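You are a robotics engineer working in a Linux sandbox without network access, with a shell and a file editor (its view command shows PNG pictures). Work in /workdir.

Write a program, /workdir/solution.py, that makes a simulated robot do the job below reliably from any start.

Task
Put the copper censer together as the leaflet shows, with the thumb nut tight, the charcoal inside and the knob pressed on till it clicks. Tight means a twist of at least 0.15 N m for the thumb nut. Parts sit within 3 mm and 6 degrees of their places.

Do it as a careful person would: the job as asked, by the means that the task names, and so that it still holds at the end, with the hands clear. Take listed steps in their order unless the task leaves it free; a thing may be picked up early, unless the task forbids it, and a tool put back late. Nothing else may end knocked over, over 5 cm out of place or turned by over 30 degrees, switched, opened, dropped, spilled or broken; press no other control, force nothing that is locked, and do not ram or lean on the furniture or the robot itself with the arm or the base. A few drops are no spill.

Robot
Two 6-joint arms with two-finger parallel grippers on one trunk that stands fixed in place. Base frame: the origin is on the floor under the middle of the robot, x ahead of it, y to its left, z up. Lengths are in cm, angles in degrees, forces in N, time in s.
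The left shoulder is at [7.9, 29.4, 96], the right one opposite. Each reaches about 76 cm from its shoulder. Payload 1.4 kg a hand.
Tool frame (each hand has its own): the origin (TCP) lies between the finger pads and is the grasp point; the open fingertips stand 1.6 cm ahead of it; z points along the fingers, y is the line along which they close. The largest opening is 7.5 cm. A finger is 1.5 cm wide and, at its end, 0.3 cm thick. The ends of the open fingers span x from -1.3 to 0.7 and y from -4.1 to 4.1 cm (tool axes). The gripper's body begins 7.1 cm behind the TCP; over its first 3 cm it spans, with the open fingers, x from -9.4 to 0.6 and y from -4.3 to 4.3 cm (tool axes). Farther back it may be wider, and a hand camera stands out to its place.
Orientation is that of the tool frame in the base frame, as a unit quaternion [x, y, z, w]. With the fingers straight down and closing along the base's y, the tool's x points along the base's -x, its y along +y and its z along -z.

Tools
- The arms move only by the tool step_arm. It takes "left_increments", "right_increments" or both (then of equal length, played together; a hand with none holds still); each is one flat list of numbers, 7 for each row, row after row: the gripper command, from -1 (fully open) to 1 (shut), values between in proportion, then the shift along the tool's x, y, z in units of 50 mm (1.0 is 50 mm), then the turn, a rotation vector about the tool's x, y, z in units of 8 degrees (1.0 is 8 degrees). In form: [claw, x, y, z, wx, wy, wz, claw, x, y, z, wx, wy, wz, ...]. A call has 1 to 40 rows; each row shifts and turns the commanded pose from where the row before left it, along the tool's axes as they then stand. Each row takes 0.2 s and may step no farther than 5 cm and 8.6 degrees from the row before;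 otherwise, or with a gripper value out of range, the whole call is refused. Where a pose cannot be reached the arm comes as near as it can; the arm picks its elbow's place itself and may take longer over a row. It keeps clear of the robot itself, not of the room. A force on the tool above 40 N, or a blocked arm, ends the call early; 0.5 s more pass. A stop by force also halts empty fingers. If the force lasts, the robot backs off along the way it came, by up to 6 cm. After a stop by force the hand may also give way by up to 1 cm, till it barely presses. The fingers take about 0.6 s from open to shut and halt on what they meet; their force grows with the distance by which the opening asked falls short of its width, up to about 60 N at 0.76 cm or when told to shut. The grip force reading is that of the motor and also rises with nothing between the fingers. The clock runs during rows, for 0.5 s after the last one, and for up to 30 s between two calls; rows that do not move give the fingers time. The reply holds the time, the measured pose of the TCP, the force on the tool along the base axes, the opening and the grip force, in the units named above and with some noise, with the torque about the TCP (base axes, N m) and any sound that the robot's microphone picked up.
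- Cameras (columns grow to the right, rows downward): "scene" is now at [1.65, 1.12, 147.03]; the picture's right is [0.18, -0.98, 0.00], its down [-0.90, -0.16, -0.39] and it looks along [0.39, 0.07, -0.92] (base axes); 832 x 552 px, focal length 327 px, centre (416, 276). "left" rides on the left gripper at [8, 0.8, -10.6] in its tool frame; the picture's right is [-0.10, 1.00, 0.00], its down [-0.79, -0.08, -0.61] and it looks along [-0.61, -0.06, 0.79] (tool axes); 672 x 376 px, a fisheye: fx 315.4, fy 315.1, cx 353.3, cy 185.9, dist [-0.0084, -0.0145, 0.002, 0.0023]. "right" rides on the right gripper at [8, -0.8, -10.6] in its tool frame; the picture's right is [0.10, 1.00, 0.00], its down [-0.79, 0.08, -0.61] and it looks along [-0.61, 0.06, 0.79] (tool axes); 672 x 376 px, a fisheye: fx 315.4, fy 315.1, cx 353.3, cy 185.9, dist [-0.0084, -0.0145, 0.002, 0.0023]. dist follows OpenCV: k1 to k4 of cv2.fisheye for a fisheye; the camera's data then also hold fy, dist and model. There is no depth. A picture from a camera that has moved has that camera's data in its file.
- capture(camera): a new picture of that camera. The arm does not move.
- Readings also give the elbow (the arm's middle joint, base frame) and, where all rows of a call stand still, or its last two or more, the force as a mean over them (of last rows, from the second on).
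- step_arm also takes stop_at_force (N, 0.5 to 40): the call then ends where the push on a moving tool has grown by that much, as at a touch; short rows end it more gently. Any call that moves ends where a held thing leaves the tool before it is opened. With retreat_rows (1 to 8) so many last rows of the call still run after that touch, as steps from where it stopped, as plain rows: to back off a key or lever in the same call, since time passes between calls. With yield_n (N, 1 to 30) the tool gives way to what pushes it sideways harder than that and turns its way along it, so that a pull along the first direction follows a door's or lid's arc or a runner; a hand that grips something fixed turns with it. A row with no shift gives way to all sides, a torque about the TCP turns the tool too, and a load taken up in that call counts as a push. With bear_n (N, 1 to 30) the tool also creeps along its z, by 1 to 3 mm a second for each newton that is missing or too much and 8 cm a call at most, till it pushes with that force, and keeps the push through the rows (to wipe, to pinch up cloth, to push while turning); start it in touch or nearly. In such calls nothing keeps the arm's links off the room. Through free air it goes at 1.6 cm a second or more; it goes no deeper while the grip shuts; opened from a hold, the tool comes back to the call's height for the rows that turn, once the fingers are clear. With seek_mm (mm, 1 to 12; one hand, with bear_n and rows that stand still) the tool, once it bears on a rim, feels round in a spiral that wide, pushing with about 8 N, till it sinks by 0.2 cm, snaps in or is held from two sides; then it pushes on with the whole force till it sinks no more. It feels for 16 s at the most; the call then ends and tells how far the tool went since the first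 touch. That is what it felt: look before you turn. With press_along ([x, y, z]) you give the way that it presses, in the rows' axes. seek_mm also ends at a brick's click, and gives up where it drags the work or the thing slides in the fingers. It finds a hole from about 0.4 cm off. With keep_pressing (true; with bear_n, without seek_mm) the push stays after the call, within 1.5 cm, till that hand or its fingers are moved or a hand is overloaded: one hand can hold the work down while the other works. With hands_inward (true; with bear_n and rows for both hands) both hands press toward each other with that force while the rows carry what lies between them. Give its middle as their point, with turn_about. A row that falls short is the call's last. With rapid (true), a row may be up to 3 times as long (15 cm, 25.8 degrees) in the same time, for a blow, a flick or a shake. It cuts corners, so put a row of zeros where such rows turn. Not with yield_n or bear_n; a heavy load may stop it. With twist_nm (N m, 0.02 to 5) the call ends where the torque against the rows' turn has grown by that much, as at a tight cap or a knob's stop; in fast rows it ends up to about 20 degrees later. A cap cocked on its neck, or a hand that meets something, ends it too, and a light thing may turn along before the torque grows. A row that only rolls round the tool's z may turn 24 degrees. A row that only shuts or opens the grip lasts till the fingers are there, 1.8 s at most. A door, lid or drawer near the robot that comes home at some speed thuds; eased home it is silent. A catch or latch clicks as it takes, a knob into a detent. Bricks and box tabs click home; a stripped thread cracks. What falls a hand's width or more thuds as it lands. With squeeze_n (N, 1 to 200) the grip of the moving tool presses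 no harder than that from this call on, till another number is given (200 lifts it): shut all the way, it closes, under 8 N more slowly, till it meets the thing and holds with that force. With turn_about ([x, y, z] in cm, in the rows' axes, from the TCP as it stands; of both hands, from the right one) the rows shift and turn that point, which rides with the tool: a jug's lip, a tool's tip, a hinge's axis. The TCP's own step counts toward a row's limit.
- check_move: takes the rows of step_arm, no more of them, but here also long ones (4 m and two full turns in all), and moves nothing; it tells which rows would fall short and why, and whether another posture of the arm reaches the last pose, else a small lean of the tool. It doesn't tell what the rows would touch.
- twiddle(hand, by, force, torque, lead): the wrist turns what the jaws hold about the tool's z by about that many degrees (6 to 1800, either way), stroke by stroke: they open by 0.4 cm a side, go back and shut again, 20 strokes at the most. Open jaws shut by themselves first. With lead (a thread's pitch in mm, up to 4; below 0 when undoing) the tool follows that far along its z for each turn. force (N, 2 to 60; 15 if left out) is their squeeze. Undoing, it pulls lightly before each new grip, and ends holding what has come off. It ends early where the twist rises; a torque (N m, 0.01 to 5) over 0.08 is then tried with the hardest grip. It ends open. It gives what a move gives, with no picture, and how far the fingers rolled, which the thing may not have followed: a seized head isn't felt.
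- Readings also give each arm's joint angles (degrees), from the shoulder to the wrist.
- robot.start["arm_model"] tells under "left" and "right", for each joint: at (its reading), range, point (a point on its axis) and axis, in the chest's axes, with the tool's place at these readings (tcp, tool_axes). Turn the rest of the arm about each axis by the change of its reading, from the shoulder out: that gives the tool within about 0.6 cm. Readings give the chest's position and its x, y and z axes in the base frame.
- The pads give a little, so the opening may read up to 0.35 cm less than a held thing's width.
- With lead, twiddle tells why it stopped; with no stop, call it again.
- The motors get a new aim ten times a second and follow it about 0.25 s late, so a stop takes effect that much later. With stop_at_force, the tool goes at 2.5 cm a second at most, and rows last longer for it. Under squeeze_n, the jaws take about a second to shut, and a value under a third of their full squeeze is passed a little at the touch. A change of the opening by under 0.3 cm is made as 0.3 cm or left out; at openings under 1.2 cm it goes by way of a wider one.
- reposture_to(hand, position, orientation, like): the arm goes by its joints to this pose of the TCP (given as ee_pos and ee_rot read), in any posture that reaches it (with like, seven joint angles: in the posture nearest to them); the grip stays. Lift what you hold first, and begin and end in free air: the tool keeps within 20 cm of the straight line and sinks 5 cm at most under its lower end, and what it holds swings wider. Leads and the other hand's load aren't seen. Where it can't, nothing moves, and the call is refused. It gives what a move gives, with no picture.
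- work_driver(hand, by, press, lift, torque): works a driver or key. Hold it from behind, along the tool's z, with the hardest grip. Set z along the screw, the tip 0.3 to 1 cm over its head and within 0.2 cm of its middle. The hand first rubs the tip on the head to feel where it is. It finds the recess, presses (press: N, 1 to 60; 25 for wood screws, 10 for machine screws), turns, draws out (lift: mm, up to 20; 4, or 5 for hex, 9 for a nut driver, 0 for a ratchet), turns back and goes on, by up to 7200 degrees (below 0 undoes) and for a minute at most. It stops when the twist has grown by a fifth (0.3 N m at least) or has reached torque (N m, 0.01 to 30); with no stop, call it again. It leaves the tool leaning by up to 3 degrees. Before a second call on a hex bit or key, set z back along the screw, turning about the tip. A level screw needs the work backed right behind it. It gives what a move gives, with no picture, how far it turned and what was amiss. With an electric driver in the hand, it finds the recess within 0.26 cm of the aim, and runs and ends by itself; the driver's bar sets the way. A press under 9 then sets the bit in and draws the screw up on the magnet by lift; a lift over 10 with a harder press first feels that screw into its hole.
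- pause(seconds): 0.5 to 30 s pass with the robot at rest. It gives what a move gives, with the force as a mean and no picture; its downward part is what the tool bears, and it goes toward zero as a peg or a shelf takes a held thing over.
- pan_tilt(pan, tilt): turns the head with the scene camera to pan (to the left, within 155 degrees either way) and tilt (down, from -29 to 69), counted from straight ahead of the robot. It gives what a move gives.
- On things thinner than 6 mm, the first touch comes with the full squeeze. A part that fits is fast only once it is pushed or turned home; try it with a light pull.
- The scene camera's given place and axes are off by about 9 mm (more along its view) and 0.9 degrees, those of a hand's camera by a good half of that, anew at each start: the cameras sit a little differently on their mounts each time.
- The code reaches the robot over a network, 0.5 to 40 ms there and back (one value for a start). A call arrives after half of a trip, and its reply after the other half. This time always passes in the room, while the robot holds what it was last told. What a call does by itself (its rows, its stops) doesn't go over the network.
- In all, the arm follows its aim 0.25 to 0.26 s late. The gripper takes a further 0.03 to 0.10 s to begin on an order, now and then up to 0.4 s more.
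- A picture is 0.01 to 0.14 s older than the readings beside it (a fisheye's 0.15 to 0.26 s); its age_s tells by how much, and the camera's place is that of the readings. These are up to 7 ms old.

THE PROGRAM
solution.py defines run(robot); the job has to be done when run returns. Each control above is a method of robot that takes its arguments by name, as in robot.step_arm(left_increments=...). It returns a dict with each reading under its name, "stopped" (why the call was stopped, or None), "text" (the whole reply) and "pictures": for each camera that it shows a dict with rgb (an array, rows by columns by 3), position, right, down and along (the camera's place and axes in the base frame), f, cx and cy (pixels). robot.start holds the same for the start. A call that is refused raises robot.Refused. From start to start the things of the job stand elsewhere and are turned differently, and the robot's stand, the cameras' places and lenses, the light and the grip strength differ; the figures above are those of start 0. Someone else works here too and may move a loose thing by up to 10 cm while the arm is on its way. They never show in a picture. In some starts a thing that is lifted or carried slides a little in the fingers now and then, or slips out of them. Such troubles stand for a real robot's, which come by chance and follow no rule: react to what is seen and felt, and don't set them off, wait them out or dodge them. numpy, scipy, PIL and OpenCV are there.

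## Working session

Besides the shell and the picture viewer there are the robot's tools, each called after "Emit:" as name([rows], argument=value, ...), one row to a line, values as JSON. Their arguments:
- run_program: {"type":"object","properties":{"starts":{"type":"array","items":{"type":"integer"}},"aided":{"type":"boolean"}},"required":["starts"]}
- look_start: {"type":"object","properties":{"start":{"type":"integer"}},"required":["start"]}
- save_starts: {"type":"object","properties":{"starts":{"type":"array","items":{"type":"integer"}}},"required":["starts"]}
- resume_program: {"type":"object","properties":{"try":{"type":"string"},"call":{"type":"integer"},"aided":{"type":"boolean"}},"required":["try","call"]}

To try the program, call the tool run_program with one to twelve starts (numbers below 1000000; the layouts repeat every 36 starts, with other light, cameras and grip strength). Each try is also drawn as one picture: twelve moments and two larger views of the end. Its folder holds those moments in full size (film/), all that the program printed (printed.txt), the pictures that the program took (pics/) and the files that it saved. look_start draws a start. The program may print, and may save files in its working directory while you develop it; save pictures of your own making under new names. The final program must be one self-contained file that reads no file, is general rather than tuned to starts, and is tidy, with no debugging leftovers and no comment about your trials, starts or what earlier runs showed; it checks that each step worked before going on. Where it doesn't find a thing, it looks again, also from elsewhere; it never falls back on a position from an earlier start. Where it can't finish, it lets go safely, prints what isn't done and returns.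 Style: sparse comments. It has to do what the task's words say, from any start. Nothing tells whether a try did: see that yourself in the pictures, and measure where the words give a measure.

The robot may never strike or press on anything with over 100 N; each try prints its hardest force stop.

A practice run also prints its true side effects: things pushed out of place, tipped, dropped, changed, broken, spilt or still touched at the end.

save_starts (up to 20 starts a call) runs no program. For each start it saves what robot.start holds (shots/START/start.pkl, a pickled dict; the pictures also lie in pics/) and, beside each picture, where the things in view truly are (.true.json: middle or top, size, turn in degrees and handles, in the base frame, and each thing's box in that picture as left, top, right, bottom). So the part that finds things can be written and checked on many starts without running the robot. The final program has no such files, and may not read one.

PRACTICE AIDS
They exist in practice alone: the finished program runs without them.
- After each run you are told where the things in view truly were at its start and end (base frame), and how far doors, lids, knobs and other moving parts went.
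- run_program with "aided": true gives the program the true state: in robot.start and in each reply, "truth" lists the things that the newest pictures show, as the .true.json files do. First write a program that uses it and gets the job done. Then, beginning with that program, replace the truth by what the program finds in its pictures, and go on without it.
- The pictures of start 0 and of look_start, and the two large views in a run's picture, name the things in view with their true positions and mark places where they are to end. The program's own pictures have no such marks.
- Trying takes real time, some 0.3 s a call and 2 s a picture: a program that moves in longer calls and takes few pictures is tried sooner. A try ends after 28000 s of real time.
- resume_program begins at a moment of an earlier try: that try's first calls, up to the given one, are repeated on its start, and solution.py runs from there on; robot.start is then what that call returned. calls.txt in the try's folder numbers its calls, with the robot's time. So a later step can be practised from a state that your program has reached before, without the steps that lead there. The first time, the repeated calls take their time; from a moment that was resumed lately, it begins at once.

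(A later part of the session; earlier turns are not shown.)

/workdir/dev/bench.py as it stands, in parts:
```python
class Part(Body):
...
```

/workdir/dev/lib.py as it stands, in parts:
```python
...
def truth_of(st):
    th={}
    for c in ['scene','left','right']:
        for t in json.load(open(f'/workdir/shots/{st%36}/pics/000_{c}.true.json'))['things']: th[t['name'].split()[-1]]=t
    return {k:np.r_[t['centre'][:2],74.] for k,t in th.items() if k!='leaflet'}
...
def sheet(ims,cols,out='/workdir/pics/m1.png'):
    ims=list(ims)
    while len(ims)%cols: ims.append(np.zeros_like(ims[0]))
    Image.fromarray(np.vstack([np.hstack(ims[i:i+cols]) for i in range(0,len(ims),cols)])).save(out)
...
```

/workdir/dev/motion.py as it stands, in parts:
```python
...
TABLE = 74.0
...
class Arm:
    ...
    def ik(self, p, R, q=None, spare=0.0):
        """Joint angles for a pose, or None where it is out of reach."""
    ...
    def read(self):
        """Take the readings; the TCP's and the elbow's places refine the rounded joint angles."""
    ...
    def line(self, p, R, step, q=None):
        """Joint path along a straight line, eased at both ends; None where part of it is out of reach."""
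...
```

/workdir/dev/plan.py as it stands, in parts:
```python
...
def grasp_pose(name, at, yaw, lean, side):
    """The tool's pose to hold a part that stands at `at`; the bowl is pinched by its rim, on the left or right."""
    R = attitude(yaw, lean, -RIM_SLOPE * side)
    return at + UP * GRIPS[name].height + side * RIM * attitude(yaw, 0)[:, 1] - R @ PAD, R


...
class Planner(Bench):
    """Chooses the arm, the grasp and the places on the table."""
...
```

```bash
cd /workdir/dev; cat task.py dbg.py x3.py x4.py plantest.py lib.py; cat ../sh2.sh
```

```text
class Builder(Handler):
    """Puts the censer together."""

    def seat(self, name):
        return np.r_[self.parts['foot'].at[:2], TABLE + SEATS[name]]

    def place_foot(self):
        site, foot = self.choose_site(), self.parts['foot']
        dbg('site', site)
        for part in self.standing():
            if part is not foot and np.linalg.norm(part.at - site) < foot.shape.radius + part.shape.radius + 1.2:
                self.shift_part(part, *self.staging(part, site + UP * SEATS[part.name], site))
        if np.linalg.norm(site - foot.at) > 1:
            route = self.route(foot, foot.at, site, False)
            if not route:
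                raise Trouble('there is no way to move the foot')
            self.shift_part(foot, route, site)

    def fetch(self, name):
        part = self.parts[name]
        for _ in range(3):
            route = self.route(part, part.at, self.seat(name), True)
            if route:
                self.pick(part, route)
                return route.arm, route.end_yaw
            self.shift_part(part, *self.staging(part, self.seat(name), self.seat('foot')))
        raise Trouble(f'there is no way to bring the {NAMES[name]} to the censer')

    def hover(self, arm, base, z, yaw):
        """Hold the part a little above the level z, over the axis of the part `base`."""
        top = max(part.at[2] + part.shape.height for part in self.groups()[0])
        self.travel(arm, *self.holding_pose(arm, np.r_[base.at[:2], max(z + 4.0, top + 2.0)], yaw))
        self.sight(arm, base)
        for _ in range(3):
            arm.go(*self.within_reach(arm, *self.holding_pose(arm, np.r_[base.at[:2], z + 1.5], yaw)), step=0.6)
            self.sight(arm, base)
            miss = arm.held().at - np.r_[base.at[:2], z + 1.5]
            dbg('   over', miss)
            if abs(miss[2]) < 0.7 and np.linalg.norm(miss[:2]) < 0.7:
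                break

    def peck(self, arm, base, z, yaw, test, spread=(0.2, 0.11)):
        """Set the held part down at the level z, each time where it most likely goes in, till the test says so."""
        steps = np.arange(-20, 21) * 0.025
        grid = np.stack(np.meshgrid(steps, steps), -1)
        ways = attitude(arm.heading(base.at), 0)[:2, :2]
        odds = np.exp(-0.5 * ((grid @ ways / (spread or 0.1)) ** 2).sum(-1))
        for attempt in range(14):
            offset = grid.reshape(-1, 2)[cv2.GaussianBlur(odds, (0, 0), 3).argmax()]
            arm.nudge(arm.hold.at, np.r_[base.at[:2] + offset, z], 0.06, 4)
            arm.dip(arm.hold.at, z - 0.7)
            tried = (arm.held().at - base.at)[:2]
            dbg('   peck', offset @ ways, '->', tried @ ways, round(arm.held().at[2] - z, 2))
            if test(arm, base, z, attempt):
                return
            if spread:
                odds *= 1 - 0.85 * np.exp(-(np.linalg.norm(grid - tried, axis=-1) / 0.13) ** 4)
            arm.dip(arm.hold.at, z + 1.2)
            self.sight(arm, base)
            p, R = self.within_reach(arm, *self.holding_pose(arm, np.r_[base.at[:2], z + 1.5], yaw))
            if np.linalg.norm(turn_of(R @ arm.R.T)) > np.radians(3):
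                arm.go(p, R)
                self.sight(arm, base)
        raise Trouble(f'the {NAMES[arm.load.name]} does not go on')

    def miss(self, arm, base, z):
        """Look how far the held part is from the level z on the axis of `base`: sideways and upward."""
        self.sight(arm, base)
        miss = arm.held().at - np.r_[base.at[:2], z]
        dbg('   MISS', miss, tell(arm.load.name, base.name))
        return np.linalg.norm(miss[:2]), miss[2]

    def sunk(self, arm, base, z, attempt):
        if arm.held().at[2] > z - 0.4:
            arm.stir(1.0, 1.8)
            dbg('   stirred', arm.held().at - np.r_[base.at[:2], z])
        if arm.held().at[2] > z - 0.4:
            return False
        aside, above = self.miss(arm, base, z)
        return above < -0.4 and aside < 0.6

    def centred(self, arm, base, z, attempt):
        aside, above = self.miss(arm, base, z)
        return above < 0.3 and aside < 0.1 + 0.015 * attempt

    def caught(self, arm, base, z, attempt):
        """Turn the nut on the rod's tip; a light pull then tells whether the thread has taken it."""
        arm.stir(1.0, 1.8)
        arm.follow(arm.orbit(arm.held().at, STROKE, arm.p, arm.R, -0.15), False)
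        level = arm.held().at[2]
        arm.dip(arm.hold.at, level + 1.0)
        dbg('   pull', level - z, arm.held().at[2] - level)
        return arm.held().at[2] < level + 0.55

    def clicked(self, arm, base, z, attempt):
        """Press the knob ever harder till it clicks."""
        self.link.heard = ''
        arm.stir(1.0, 1.8)
        for force in (10, 16, 22):
            if 'snap' in self.link.heard or 'click' in self.link.heard:
                break
            arm.press(arm.hold.at, force)
            dbg('   press', force, arm.held().at - np.r_[base.at[:2], z])
        arm.press(arm.hold.at, 12)
        arm.press(arm.hold.at, 1)
        aside, above = self.miss(arm, base, z)
        return above < -0.5 and aside < 0.5

    def leave(self, arm, gap=0.6):
        """Let go of a part on the censer and look whether it sits."""
        part = arm.load
        part.at[2] = TABLE + SEATS[part.name]
        self.let_go(arm, gap)
        self.withdraw(arm, part)
        part.at, part.fitted = self.seat(part.name), True
        self.sight(arm, part)
        seen, share = fit_body(arm.view, part, [other for other in self.standing() if other is not part], 0.3, 4)
        dbg('   SITS', part.name, seen.at - part.at, 'tilt', np.degrees(seen.up[:2]), round(share, 2), tell(part.name, 'foot'))
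        checkpoint(self)

    def thread(self, name):
        arm, yaw = self.fetch(name)
        foot = self.parts['foot']
        self.hover(arm, foot, TABLE + ROD, yaw)
        self.peck(arm, foot, TABLE + ROD, yaw, self.sunk)
        arm.grip(0, GRIPS[name].squeeze / 4)
        self.lower(arm, self.seat(name), yaw)
        self.miss(arm, foot, TABLE + SEATS[name])
        self.leave(arm)

    def start_nut(self):
        arm, yaw = self.fetch('nut')
        nut, foot = arm.load, self.parts['foot']
        self.hover(arm, foot, TABLE + ROD, yaw)
        self.peck(arm, foot, TABLE + ROD, yaw, self.caught)
        self.let_go(arm, 0.7)
        nut.at, nut.fitted = np.r_[foot.at[:2], TABLE + ROD - 0.22], True

    def stroke(self, arm, angle, force, look):
        """Roll back, grip the nut and turn it by `angle`, pressing down with `force`; gives the twist read at the end."""
        nut = self.parts['nut']
        pose = grasp_pose('nut', nut.at - UP * 0.15, arm.yaw(), 0, 0)
        arm.follow(arm.orbit(nut.at, STROKE - angle, *pose), False)
        if look:
            self.sight(arm, nut)
        arm.nudge(PAD, np.r_[nut.at[:2], (arm.p + arm.R @ PAD)[2]], 0.25, 2)
        miss = arm.p + arm.R @ PAD - nut.at
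        arm.grip(0, GRIPS['nut'].squeeze, 5)
        if abs(arm.width - GRIPS['nut'].width) > 0.3:
            raise Trouble('the fingers missed the thumb nut')
        if force:
            arm.press(PAD, force)
        begun = arm.q[5]
        arm.follow(arm.orbit(nut.at, STROKE, arm.p, arm.R, -0.12, 4 if force else 8), False, force)
        twist = self.link.state[arm.name + '_ft_torque'][2]
        nut.at[2] = max(nut.at[2] - PITCH * (arm.q[5] - begun) / 360, TABLE + SEATS['nut'])
        dbg('   stroke', force, round(arm.q[5] - begun), 'pad', miss, 'twist', twist, 'lag', (arm.aim - arm.q - arm.sag)[5].round(2), tell('nut', 'foot') if look else '')
        arm.press(PAD, 0)
        arm.grip(TURNING_WIDTH, rows=3)
        return twist

    def tighten(self):
        """Run the nut down. The foot would spin before it is tight, so the last strokes press the foot onto the table."""
        nut = self.parts['nut']
        arm = min(self.arms, key=lambda arm: np.linalg.norm(arm.p - nut.at))
        if np.linalg.norm(arm.p - nut.at) > 4:
            arm = min(self.arms, key=lambda arm: np.linalg.norm(nut.at[:2] - arm.base))
            arm.claw = 1 - 2 * TURNING_WIDTH / FULL_OPEN
            self.travel(arm, *grasp_pose('nut', nut.at + UP * 4, arm.heading(nut.at), 0, 0))
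            self.sight(arm, nut)
            arm.go(*grasp_pose('nut', nut.at, arm.heading(nut.at), 0, 0), step=0.7)
        for stroke in range(22):
            near = nut.at[2] < TABLE + SEATS['nut'] + 0.15
            twist = self.stroke(arm, 2 * STROKE, 0, near or stroke % 2 == 0)
            idle = np.median(self.twists or [0.08])
            if not near:
                self.twists.append(twist)
            if twist > idle + 0.07 or nut.at[2] == TABLE + SEATS['nut']:
                if all(self.stroke(arm, 60, 18, True) > idle + need for need in (0.1, 0.17)):
                    nut.at = self.seat('nut')
                    self.withdraw(arm, nut)
                    self.look(arm); dbg('TIGHT', tell('nut', 'foot')); checkpoint(self)
                    return
        raise Trouble('the thumb nut does not get tight')

    def set_in(self, name, base):
        arm, yaw = self.fetch(name)
        self.hover(arm, self.parts[base], TABLE + SEATS[name], yaw)
        self.peck(arm, self.parts[base], TABLE + SEATS[name], yaw, self.centred, None)
        self.leave(arm, 0.35)

    def put_on(self, name, base, test):
        arm, yaw = self.fetch(name)
        base = self.parts[base]
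        self.hover(arm, base, base.at[2] + base.shape.height, yaw)
        self.peck(arm, base, base.at[2] + base.shape.height, yaw, test)
        self.leave(arm)

    def recover(self):
        """Free the hands and look for everything anew."""
        for arm in self.arms:
            if not arm.load:
                arm.press(PAD, 0)
                arm.grip(np.clip(arm.width + 1.2, 2.5, FULL_OPEN), rows=4)
        self.survey()
        for arm in self.arms:
            if arm.load:
                self.put_aside(arm)

    def persist(self, step, *arguments):
        for attempt in range(6):
            try:
                if attempt:
                    self.recover()
                return step(*arguments)
            except Trouble as trouble:
                dbg('RETRY', trouble)
                if attempt == 5:
                    raise

    def steps(self):
        return [('find the parts', self.get_bearings),
                ('stand the foot within reach', self.place_foot),
                ('put the stem on the rod', self.thread, 'stem'),
                ('put the ash dish on the rod', self.thread, 'dish'),
                ('put the bowl on the rod', self.thread, 'bowl'),
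                ('start the thumb nut', self.start_nut),
                ('tighten the thumb nut', self.tighten),
                ('stand the fire pan in the bowl', self.set_in, 'pan', 'bowl'),
                ('lay the charcoal on the pan', self.set_in, 'disc', 'pan'),
                ('put the lid on', self.put_on, 'lid', 'bowl', self.sunk),
                ('press the knob on', self.put_on, 'knob', 'lid', self.clicked)]

import pickle, time
np.set_printoptions(precision=2, suppress=True, linewidth=200)
LOG = []
TRUTH = {}
_call = Link.call
def _logged(self, control, **k):
    r = _call(self, control, **k)
    LOG.append(dict(n=len(LOG)+1, control=control, args=k, reply={a: b for a, b in r.items() if a != 'pictures'},
                    arms={a.name: dict(q=a.q.copy(), aim=a.aim.copy(), p=a.p.copy(), R=a.R.copy(), w=a.width, sag=a.sag.copy()) for a in self.arms}))
    extra = {a: b for a, b in r.items() if a not in self.robot.start and a not in ('taken', 'truth', 'pictures', 'text', 'stopped') and 'allow a turn' not in a and 'mean force' not in a and a != 'stops so far' and not a.startswith('stopped in')}
    if r.get('stopped') or extra: dbg('  !', control, r.get('stopped'), extra)
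    if r.get('truth'):
        TRUTH.clear(); TRUTH.update(truth(r))
    return r
Link.call = _logged
def savelog(): pickle.dump(LOG, open('log.pkl', 'wb'))
def truth(r): return {t['name'].split()[-1]: t for t in r['truth']}
_F = open('dbg.txt', 'w')
def dbg(*a): print(len(LOG), *a, file=_F, flush=True)
def true_at(n): t = TRUTH[n]; return np.r_[t['centre'][:2], t['foot_top_z'][0]]
def dbg_look(bench, arm, cam, seen):
    bodies = list(seen) + ([arm.held()] if arm.load else [])
    LOG[-1]['look'] = dict(at=cam.at, R=cam.R, grey=arm.grey, p=arm.p, Rt=arm.R, w=arm.width, load=arm.load and arm.load.name,
        bodies={q.name: (q.at.copy(), q.up.copy()) for q in bench.standing()}, held=arm.load and (arm.held().at, arm.held().up), seen=[q.name for q in seen])
    msg = ''
    if arm.load and arm.load.name in TRUTH:
        n = arm.load.name; b = arm.held(); t = TRUTH[n]
        e = b.point(b.shape.height/2) - t['centre']
        msg = f"held {n} at {b.at} up {np.degrees(b.up[:2])} tilt {np.degrees(np.arccos(min(b.up[2],1))):.1f}/{t['tilt']} err {e}"
        if n != 'foot' and 'foot' in TRUTH: msg += f" rel-foot est {b.at[:2]-bench.parts['foot'].at[:2]} err {e[:2]-(bench.parts['foot'].at-true_at('foot'))[:2]}"
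    dbg('LOOK', arm.name, 'p', arm.p, 'shift', arm.shift, 'twist', np.degrees(arm.twist), ' '.join(f"{q.name}{(q.at-true_at(q.name))[:2]}" if q.name in TRUTH else q.name for q in seen), msg)
    im = (255*(cam.rgb/255)**.75).astype(np.uint8); im = cv2.resize(im, None, fx=2, fy=2, interpolation=cv2.INTER_CUBIC)
    allb = bench.standing() + bodies[len(seen):]
    for b in allb:
        if unit(b.at-cam.at) @ cam.R[:, 2] < .4: continue
        col = (255, 0, 255) if b not in bench.standing() else (0, 255, 255) if b in seen else (255, 0, 0)
        for u in b.outline(cam, [o for o in allb if o is not b], 4)[1]:
            cv2.circle(im, tuple(int(v*16) for v in u*2+.5), 14, col, -1, cv2.LINE_AA, 4)
    cv2.imwrite(f'look{len(LOG):03d}.jpg', im[::-1, ::-1, ::-1], [cv2.IMWRITE_JPEG_QUALITY, 88])
def checkpoint(B):
    d = dict(B={k: v for k, v in B.__dict__.items() if k not in ('link', 'arms', 'parts')},
             parts={n: {k: v for k, v in p.__dict__.items() if k != 'shape'} for n, p in B.parts.items()},
             arms=[{k: (v.name if k == 'load' and v else (v.at, v.up) if k == 'hold' and v else v) for k, v in a.__dict__.items() if k not in ('link', 'view')} for a in B.arms])
    pickle.dump(d, open(f'ckpt{len(LOG):03d}.pkl', 'wb')); dbg('CHECKPOINT')
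def restore(robot):
    import base64
    d = pickle.loads(base64.b64decode(CKPT)); B = Builder.__new__(Builder); B.__dict__.update(d['B'])
    L = B.link = Link.__new__(Link); L.robot, L.state, L.heard = robot, robot.start, ''
    B.parts = {}
    for n, v in d['parts'].items(): B.parts[n] = Part(n, v['at']); B.parts[n].__dict__.update(v)
    B.arms = L.arms = []
    for v in d['arms']:
        a = Arm.__new__(Arm); a.__dict__.update(v); a.link = L; B.arms.append(a)
        if a.load: a.load = B.parts[a.load]; a.hold = Body(a.load.shape, *a.hold)
    LOG.extend([{}]*CKPT_N)
    return B
def tell(n, base):
    if n not in TRUTH or base not in TRUTH: return ''
    t, b = TRUTH[n], TRUTH[base]
    return f"TRUE {n} off {np.subtract(t['centre'][:2], b['centre'][:2]).round(2)} z {t['centre'][2] - SHAPES[n].height / 2 - TABLE - SEATS[n]:.2f} tilt {t['tilt']} rel {(t['yaw'] - b['yaw']) % 360:.0f} base yaw {b['yaw']:.0f}"

def run(robot):
    B = Builder(robot); t0 = time.time()
    try:
        for what, *step in B.steps():
            dbg('STEP', what, round(time.time() - t0), round(time.process_time()))
            B.persist(*step)
        for arm in B.arms: B.park(arm)
        B.scene(); dbg('DONE', round(time.time() - t0), round(time.process_time()))
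    except Trouble as e: print('TROUBLE', what, e); dbg('TROUBLE', e)
    finally: savelog()

def run(robot):
    try:
        B = restore(robot)
        for n, p in B.parts.items():
            if p.fitted: p.at[2] = TABLE + SEATS[n]
        arm = B.persist(B.start_nut)
        def st(*a):
            r = B.stroke(arm, *a)
            if a[1]: B.look(arm); tell(B, arm, f'AFTER {a} {r}')
            return r
        for k in range(18):
            if st(STROKE, k % 4 == 0 or k > 8, 0, 0.15) and TRUTH['nut']['foot_top_z'][0] < 82.55: break
        st(25, True, 0, 0.35)
        st(25, True, 8, 0.25)
        st(25, True, 15, 0.25)
        st(25, True, 15, 0.35)
        st(25, True, 15, 0.35)
        st(25, True, 20, 0.5)
        st(25, True, 22, 1.5)
    except Trouble as e: print('TROUBLE', e); dbg('TROUBLE', e)
    finally: savelog()
exec(open('/workdir/dev/lib.py').read())
import time
class FakeRobot:
    def __init__(s,st): s.start=pickle.load(open(f'shots/{st}/start.pkl','rb'))
for st in [int(a) for a in sys.argv[1:]] or range(36):
    t=time.time(); B=Planner(FakeRobot(st)); T=truth_of(st)
    B.parts={n:Part(n,T[n]) for n in T}
    cam=prep(f'shots/{st}/pics/000_scene.png')
    fr=min(p.at[0]-p.shape.radius for p in B.parts.values())
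    lf=None
    for c in ['scene','left','right']:
        for x in json.load(open(f'/workdir/shots/{st}/pics/000_{c}.true.json'))['things']:
            if x['name']=='leaflet': lf=x['centre']
    leaf=(lf[0]-10.6,lf[1]-24,lf[1]+24) if lf else (max(p.at[0]+p.shape.radius for p in B.parts.values())+1,-25,25)
    B.bounds=(fr-1,(min(p.at[1]-p.shape.radius for p in B.parts.values()),max(p.at[1]+p.shape.radius for p in B.parts.values())),leaf)
    site=B.choose_site(); out=[f'{st} front {fr:.0f} site {site[:2]}']; foot=B.parts['foot']
    f=lambda r,at,end: f"{r.arm.name[0]}{r.lean}"+(f"/{r.yaw-r.arm.heading(at):.0f}" if abs(r.yaw-r.arm.heading(at))>1 else '')+(f"e{r.end_yaw-r.arm.heading(end):.0f}" if abs(r.end_yaw-r.arm.heading(end))>1 else '')+('!' if r.cost>r.lean+20 else '')
    try:
        for p in B.parts.values():
            if p is not foot and np.linalg.norm(p.at-site)-5.59-p.shape.radius<1.2:
                r,spot=B.staging(p,site+UP*SEATS[p.name],site); out.append(f'CLEAR {p.name} {f(r,p.at,spot)}'); p.at=spot
        r=B.route(foot,foot.at,site,False); out.append('foot '+(f(r,foot.at,site) if r else 'NONE')); foot.at=site
        for n in list(SEATS)[1:]:
            p=B.parts[n]; end=site+UP*SEATS[n]; r=B.route(p,p.at,end,True); s=''
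            if not r:
                r,spot=B.staging(p,end,site); s=f(r,p.at,spot)+'>'; p.at=spot; r=B.route(p,p.at,end,True)
            out.append(f'{n} {s}{f(r,p.at,end)}'); p.at=end; p.fitted=True
    except Trouble as e: out.append('FAIL '+str(e))
    print(' '.join(out),f'{time.time()-t:.0f}s',flush=True)
import os, sys, json, glob, pickle
from PIL import Image
for _f in ('motion','vision','shapes','sight','fingers','survey','seats','bench','plan'):
    if os.path.exists(f'/workdir/dev/{_f}.py'): exec(compile(open(f'/workdir/dev/{_f}.py').read(), _f+'.py', 'exec'))
np.set_printoptions(precision=2, suppress=True, linewidth=170)
def shot(f):
    s=json.load(open(f[:-4]+'.json')); s['rgb']=np.array(Image.open(f).convert('RGB')); return s
def truth_of(st):
    th={}
    for c in ['scene','left','right']:
        for t in json.load(open(f'/workdir/shots/{st%36}/pics/000_{c}.true.json'))['things']: th[t['name'].split()[-1]]=t
    return {k:np.r_[t['centre'][:2],74.] for k,t in th.items() if k!='leaflet'}
def zoom(cam,bodies,size=330,pad=8,rot=True,gamma=.7,pts=None,box=None):
    O=[b.outline(cam,[o for o in bodies if o is not b]) for b in bodies]
    uv=np.vstack([o[1] for o in O]+[np.zeros((0,2))])
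    if box is None:
        if not len(uv): return np.zeros((size,size,3),np.uint8)
        c=(uv.min(0)+uv.max(0))/2; h=(uv.max(0)-uv.min(0)).max()/2+pad
    else: c,h=np.array(box[:2]),box[2]
    s=size/2/h*(-1 if rot and cam.dist is not None else 1)
    M=np.array([[s,0,size/2-s*c[0]],[0,s,size/2-s*c[1]]])
    im=(255*(np.clip(cv2.warpAffine(cam.rgb,M,(size,size),flags=cv2.INTER_CUBIC),0,255)/255)**gamma).astype(np.uint8)
    for P,col in ((uv,(0,255,255)),(pts,(255,0,0))):
        if P is not None:
            for p in P@M[:,:2].T+M[:,2]: cv2.circle(im,tuple(int(v*16) for v in p),14,col,-1,cv2.LINE_AA,4)
    return im
def sheet(ims,cols,out='/workdir/pics/m1.png'):
    ims=list(ims)
    while len(ims)%cols: ims.append(np.zeros_like(ims[0]))
    Image.fromarray(np.vstack([np.hstack(ims[i:i+cols]) for i in range(0,len(ims),cols)])).save(out)
def label(im,t): cv2.putText(im,t,(3,13),0,.45,(255,255,0),1,cv2.LINE_AA); return im
def shots(run):
    log=pickle.load(open(f'/workdir/runs/{run}/log.pkl','rb'))
    fs=sorted(f for f in glob.glob(f'/workdir/runs/{run}/pics/*.png') if '/000_' not in f)
    L=[l for l in log if isinstance(l,dict) and l['control']=='capture']
    assert len(fs)==len(L),(len(fs),len(L))
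    for f,l in zip(fs,L):
        l['file']=f; l['cam']=l['args']['camera']
        l['T']={t['name'].split()[-1]:np.r_[t['centre'][:2],t['foot_top_z'][0]] for t in l['reply'].get('truth',[]) if t['name']!='leaflet'}
    return L
CAL=[f'008_start{i}' for i in (3,7,10,17,25,31)]
def prep(f,grey=None):
    cam=Camera(shot(f)); cam.grey=table_colour(cam) if grey is None else grey
    cam.looks=materials(cam,cam.grey); cam.hidden=np.zeros(cam.rgb.shape[:2],np.float32); return cam
def trust(offset, weight, reach): return weight / (1 + (offset / (0.22 * reach)) ** 2) ** 2
def camfit(cam,B,sched=(8,6,4,3,2,2)):
    '''true camera pose from bodies at their true places'''
    for reach in sched:
        H=np.diag([1/9]*3+[1/.1**2]*3); g=np.zeros(6); n=0;ss=0
        for b in B:
            X,nr,off,w,_=match(cam,b,[o for o in B if o is not b],reach)
            if len(X)<5: continue
            G=pull(cam,X,nr); J=-np.c_[G,np.cross(X-cam.at,G)]; w=trust(off,w,reach)
            H+=J.T@(J*w[:,None]); g+=J.T@(w*off); n+=w.sum(); ss+=(w*off**2).sum()
        d=np.linalg.solve(H,g); cam.at=cam.at+d[:3]; cam.R=turn(d[3:])@cam.R
    return n,(ss/max(n,1))**.5,np.sqrt(np.diag(np.linalg.inv(H)))*.5
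def camstart(cam,B):
    P=[];U=[];W=[]
    for b in B:
        m=b.point(b.shape.height/2); far=np.linalg.norm(m-cam.at)
        if not cam.sees(cam.project(m),10): continue
        sc,nb=search(cam,b,.6+.1*far,scales=(.93,1,1.07))
        if sc>.5: P.append(m);U.append(cam.project(nb.point(b.shape.height/2)));W.append(sc)
    if not P: return 0
    from scipy.optimize import least_squares
    at,R=cam.at.copy(),cam.R.copy(); P=np.array(P);U=np.array(U)
    def f(x):
        cam.at=at+x[:3]; cam.R=turn(x[3:])@R
        return np.r_[(cam.project(P)-U).ravel()/2,x[:3]/1.0,x[3:]/.06]
    f(least_squares(f,np.zeros(6),loss='soft_l1').x); return len(P)
def dbg(*a): pass
def dbg_look(*a): pass
#!/bin/bash
./show.sh "$1" ${2:-330} | grep -v -e ' nudge' -e ' dip ' -e 'LOOK' -e 'torque grew by the amount asked; the commanded pose is now the measured one {' -e "   miss " -e '  at ' -e ' lift ' | sed -e "s/'size': [^]]*], //g" -e "s/'name': '[a-z ]*', //g" -e 's/; the commanded pose is now the measured one//' -e 's/np.float64//g'
```

View /workdir/start0/pics/000_scene.png

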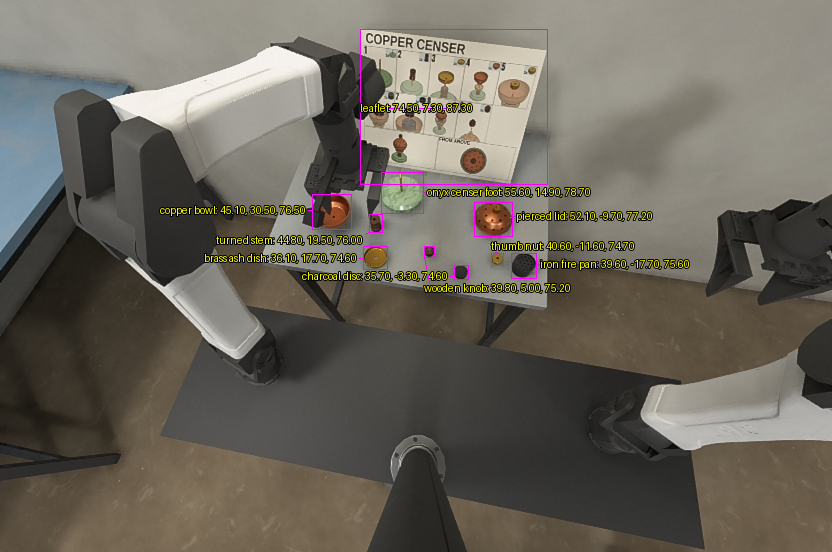

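```bash
cd /workdir; timeout 550 python3 dev/plantest.py 2>&1 | cut -c1-220
```

```text
0 front 33 site [42.39  7.41] CLEAR knob l10 foot l15 stem l15 dish l15 bowl l15 nut l20/-25>l0 pan r19 disc l15 lid r23 knob l10 1s
1 front 34 site [40.29 -3.15] foot l15 stem l15 dish l15/12 bowl l15 nut r0 pan r15 disc r22 lid r23 knob l14 0s
2 front 33 site [ 48.02 -19.35] foot r15 stem l15>r15 dish l15>r15 bowl l15>r15 nut l0>r0 pan r15 disc r15/40 lid r15 knob r10 0s
3 front 27 site [ 36.65 -10.25] foot l15 stem l15 dish l15 bowl r15 nut l0>r0 pan r15/60 disc r15 lid r15 knob l20/12 1s
4 front 34 site [ 41.51 -25.48] foot r27 stem l15>r15 dish r23 bowl l15>r15 nut r12/12>r0 pan r15 disc r15 lid r15/-12 knob l10>r10 0s
5 front 34 site [40.12 -2.75] CLEAR nut r0e25 foot r15 stem l15 dish l15 bowl l15 nut r4e-12!>r0 pan r15 disc r15 lid r15 knob r10 1s
6 front 37 site [43.31 -8.85] foot r15 stem l23 dish l19 bowl l27 nut r16>r0 pan r15 disc r15 lid r15 knob r10 0s
7 front 44 site [ 49.99 -26.75] foot r15 stem r15 dish l15e-40!>r15/25! bowl r48/60>r23 FAIL there is no way to bring the thumb nut within reach 1s
8 front 30 site [39.59 -2.15] CLEAR pan l15 foot r19 stem l15 dish l15 bowl l15 nut r0/12 pan l15 disc r15 lid r15 knob r10 1s
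9 front 25 site [ 38.51 -12.45] CLEAR disc r15 foot l19 stem r15 dish r15 bowl l23 nut r0 pan r15/25 disc r15/25 lid r15 knob r18 0s
10 front 41 site [ 46.7  -14.25] foot r15 stem r15 dish l15>r15 bowl l23>r23 nut r0 pan r15 disc r15 lid r35/-12>r15 knob r14 0s
11 front 38 site [45.59 13.32] foot l15 stem l15/25 dish l15 bowl l15 nut r44>l0 pan r15>l19 disc r15>l15 lid r31>l23 knob l10 1s
12 front 34 site [39.72  3.35] foot l23 stem l15 dish l15 bowl l23 nut l4>l0 pan r15 disc r15 lid r15 knob l10 0s
13 front 33 site [46.09 13.71] foot l15 stem l15 dish l15 bowl l15 nut l0 pan r15>l15 disc l39!>l15 lid r15>l15 knob l14 2s
14 front 34 site [39.75 -2.55] CLEAR dish r31 foot l15 stem l15 dish r28 bowl l15 nut r12>r0/-85! pan r27/12 disc r15/-25 lid r15 knob l14 1s
15 front 32 site [38.49 -0.85] foot l15 stem l15 dish l15 bowl l15 nut l12>r0/-12 pan r15 disc r15 lid r27 knob l10 0s
16 front 37 site [ 42.99 -10.25] CLEAR pan r15 foot r27 stem r15 dish l23 bowl l27 nut r0/60! pan r15 disc r15 lid r23 knob l14>r10 0s
17 front 26 site [32.35  5.35] CLEAR dish l15 foot r19 stem l15 dish l15 bowl l15 nut r0 pan r15 disc r15 lid r15 knob l10 0s
18 front 32 site [46.45 13.91] foot l15 stem l15 dish l15 bowl l15 nut r12>l0 pan r15>l15 disc l15 lid r15>l15 knob l20 0s
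19 front 31 site [37.49 -2.85] foot r15 stem l19/12 dish l15 bowl l15 nut l20/-25>r0 pan r15 disc r15 lid r15 knob l14 0s
20 front 35 site [41.11  4.82] FAIL there is no way to bring the bowl within reach 0s
21 front 35 site [41.19 -8.55] foot r15 stem l19 dish r15 bowl l19 nut r24/-12>r0 pan r15 disc r15 lid r15 knob l18>r10 1s
22 front 28 site [34.35 -3.18] foot r15 stem l15 dish l15 bowl r15 nut r0 pan r15 disc r15/-40 lid r15 knob l10 0s
23 front 36 site [41.89  5.11] foot l15 stem l15 dish l15 bowl l15 nut l12>l0 pan r15 disc r15/-40 lid r19 knob l10 0s
24 front 41 site [ 47.   -30.35] CLEAR pan r15 foot r15 stem r15 dish l15>r15 bowl l19>r15 nut l36>r0 pan r15 disc r35/12>r15 lid r19/-25 knob l10>r10 0s
25 front 26 site [32.29 -2.29] foot l15 stem l15/40 dish l15 bowl l15 nut l0 pan r15/-12 disc r15 lid l15 knob l10 0s
26 front 39 site [ 44.76 -10.25] CLEAR stem r15 foot r15 stem r15 dish l27 bowl l27 nut r28>r0 pan r15 disc r15 lid r23 knob r10 0s
27 front 31 site [42.65 37.45] foot l15 stem l15 dish l15 bowl l15 nut l0 pan l15 disc l15/25 lid r23>l15 knob l10 0s
28 front 40 site [ 46.   -19.15] FAIL there is no way to bring the lid within reach 0s
29 front 39 site [ 44.72 -11.55] CLEAR disc r15/25! foot r15 stem l43/-12>r19 dish l27 bowl l28 nut r0/-85! pan r23/25 disc r15 lid r15 knob r18 1s
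30 front 32 site [ 39.62 -16.39] CLEAR disc r15 foot r15 stem r15 dish r19 bowl l23>r15 nut r0 pan r15 disc r15 lid r15 knob r10/-12 0s
31 front 44 site [49.61 27.01] CLEAR stem l15 CLEAR dish l23 foot l15 stem l15 dish l15/12 bowl l28 nut r16>l0 pan r15>l15 disc r15>l15 lid r43>l15 knob l42>l10 0s
32 front 33 site [38.82 -4.05] foot r15 stem l15 dish l15 bowl l15 nut r0 pan r15 disc r15 lid r15 knob l14 0s
33 front 39 site [45.19 11.01] foot l15 stem l31/12>l15 dish l15 bowl l19 nut l24/-25>l0 pan r27 disc l48/-40!>l15 lid l27 knob l10 2s
34 front 39 site [ 44.9  -10.45] foot r15 stem l27 dish l27 bowl l31>l27 nut l36e12>r0 pan r15 disc r15 lid r15 knob r10 1s
35 front 29 site [35.09  3.35] foot l15 stem l15/12 dish l15 bowl l15 nut r0/-25 pan r15 disc r15 lid r15 knob l10 0s
```

```bash
cd /workdir; cat > dev/t1.py <<'EOF'
exec(open('/workdir/dev/lib.py').read())
class FakeRobot:
    def __init__(s,st): s.start=pickle.load(open(f'shots/{st}/start.pkl','rb'))
B=Planner(FakeRobot(0)); arm=B.arms[0]
print(arm.base, arm.limits, arm.points, arm.axes, arm.tcp)
for lean in (0,6,9,12,15,18):
    out=[]
    for z in (8.45,9.29+1.5):
        best=0
        for d in np.arange(38,56,0.5):
            at=np.r_[arm.base+[d,0],TABLE+z]; ok=True; qs=[]
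            for yaw in (np.arange(-100,101,20) if z<9 else [0]):
                q=arm.ik(*grasp_pose('nut',at,yaw,lean,0),spare=2)
                if q is None: ok=False;break
                qs.append(q)
            if ok: best=d
        out.append(best)
    at=np.r_[arm.base+[41,0],TABLE+8.6]
    qs=np.array([arm.ik(*grasp_pose('nut',at,yaw,lean,0)) for yaw in np.arange(-100,101,25)])
    print(lean,out,'ptp',np.ptp(qs,axis=0))
    if lean in (0,12): print(qs)
EOF
python3 dev/t1.py
```

```text
[ 6.01 30.  ] [[-148.  173.]
 [ -88.  118.]
 [   2.  175.]
 [ -88.   88.]
 [   2.  178.]
 [-118.  118.]] [[  6.01  30.    91.89]
 [  7.92  29.39  95.98]
 [ 14.7   27.23 121.4 ]
 [ 38.71  19.6  120.09]
 [ 42.48  18.4  112.69]
 [ 38.74  19.64 109.16]] [[ 0.    0.   -1.  ]
 [ 0.3   0.95  0.  ]
 [ 0.3   0.95  0.  ]
 [ 0.3   0.95  0.  ]
 [ 0.95 -0.3   0.  ]
 [-0.01 -0.01  1.  ]] [34.41 19.86 96.04]
0 [np.float64(47.0), np.float64(46.0)] ptp [ 12.3   11.13  18.95   7.82   0.   187.69]
[[  6.15  34.4   90.36  55.24  90.   -93.85]
 [  5.76  38.42  83.68  57.89  90.   -69.24]
 [  4.39  42.05  77.5   60.45  90.   -45.6 ]
 [  2.36  44.6   73.05  62.35  90.   -22.63]
 [ -0.01  45.53  71.42  63.05  90.    -0.  ]
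 [ -2.37  44.6   73.05  62.35  90.    22.63]
 [ -4.41  42.05  77.5   60.45  90.    45.6 ]
 [ -5.77  38.42  83.69  57.89  90.    69.23]
 [ -6.16  34.4   90.37  55.24  90.    93.85]]
6 [np.float64(49.5), np.float64(49.0)] ptp [  7.05   4.45   7.3    3.84  11.93 193.02]
9 [np.float64(51.0), np.float64(50.0)] ptp [  4.41   1.18   1.72   9.69  17.84 195.78]
12 [np.float64(51.0), np.float64(51.5)] ptp [  1.77   2.07   3.75  15.61  23.7  198.63]
[[  0.88  35.42  87.42  59.09  78.16 -99.31]
 [  0.86  34.57  88.83  53.28  78.46 -73.8 ]
 [  0.68  33.9   90.07  48.15  80.93 -48.69]
 [  0.37  33.48  90.89  44.69  85.03 -24.15]
 [ -0.01  33.35  91.18  43.47  90.    -0.  ]
 [ -0.38  33.48  90.89  44.69  94.97  24.15]
 [ -0.69  33.89  90.07  48.15  99.07  48.69]
 [ -0.87  34.57  88.83  53.27 101.54  73.8 ]
 [ -0.89  35.42  87.43  59.08 101.85  99.31]]
15 [np.float64(50.5), np.float64(53.0)] ptp [  0.85   5.31   9.16  21.63  29.5  201.56]
18 [np.float64(50.0), np.float64(54.5)] ptp [  3.44   8.53  14.51  27.76  35.23 204.61]
```

```bash
cd /workdir; cat > dev/top.py <<'EOF'
def topview(B, extra=(), size=400, title=''):
    im=np.full((size,size*5//4,3),255,np.uint8); s=size/80
    f=lambda p:(int(size*5/8-p[1]*s),int(size-(p[0]-0)*s))
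    fr,(lo,hi),lf=B.bounds
    cv2.rectangle(im,f((fr,lo)),f((lf[0],hi)),(225,225,225),-1); cv2.line(im,f((lf[0],lf[1])),f((lf[0],lf[2])),(0,0,0),2)
    for a in B.arms:
        cv2.circle(im,f(a.base),4,(0,0,0),-1); cv2.circle(im,f(a.base),int(45*s),(150,150,255),1); cv2.circle(im,f(a.base),int(60*s),(255,200,200),1)
    for p in B.parts.values():
        cv2.circle(im,f(p.at),int(p.shape.radius*s),(0,0,0),1); cv2.putText(im,p.name,f(p.at),0,.35,(200,0,0),1)
    for a,b,r in extra:
        cv2.line(im,f(a),f(b),(0,160,0),1); cv2.circle(im,f(b),int(r*s),(0,160,0),1)
    cv2.putText(im,title,(3,13),0,.45,(0,0,0),1)
    return im
EOF
cat > dev/t2.py <<'EOF'
exec(open('/workdir/dev/lib.py').read()); exec(open('/workdir/dev/top.py').read())
class FakeRobot:
    def __init__(s,st): s.start=pickle.load(open(f'shots/{st}/start.pkl','rb'))
ims=[]
for st in (7,20,28,31,24,33):
    B=Planner(FakeRobot(st)); T=truth_of(st)
    B.parts={n:Part(n,T[n]) for n in T}
    fr=min(p.at[0]-p.shape.radius for p in B.parts.values()); lf=None
    for c in ['scene','left','right']:
        for x in json.load(open(f'/workdir/shots/{st}/pics/000_{c}.true.json'))['things']:
            if x['name']=='leaflet': lf=x['centre']
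    leaf=(lf[0]-10.6,lf[1]-24,lf[1]+24) if lf else (max(p.at[0]+p.shape.radius for p in B.parts.values())+1,-25,25)
    B.bounds=(fr-1,(min(p.at[1]-p.shape.radius for p in B.parts.values()),max(p.at[1]+p.shape.radius for p in B.parts.values())),leaf)
    ims.append(topview(B,title=str(st)))
sheet(ims,3)
EOF
python3 dev/t2.py; grep -h bounds runs/029*/dbg.txt
```

```text
13 bounds (np.float64(36.99197358359284), array([-31.7 ,  26.42]), array([ 69.99, -28.2 ,  19.8 ])) [-0.01 -0.19  0.  ]
12 bounds (np.float64(32.12991537734685), array([-36.81,  20.07]), array([ 66.02, -32.06,  15.94])) [-0.48 -0.29  0.  ]
12 bounds (np.float64(37.84118934844709), array([-27.35,  32.13]), array([ 66.34, -25.85,  22.15])) [-0.16  0.07  0.  ]
11 bounds (np.float64(36.80890265544573), array([-34.24,  24.11]), array([ 67.31, -26.99,  21.01])) [ 0.81 -0.69  0.  ]
```

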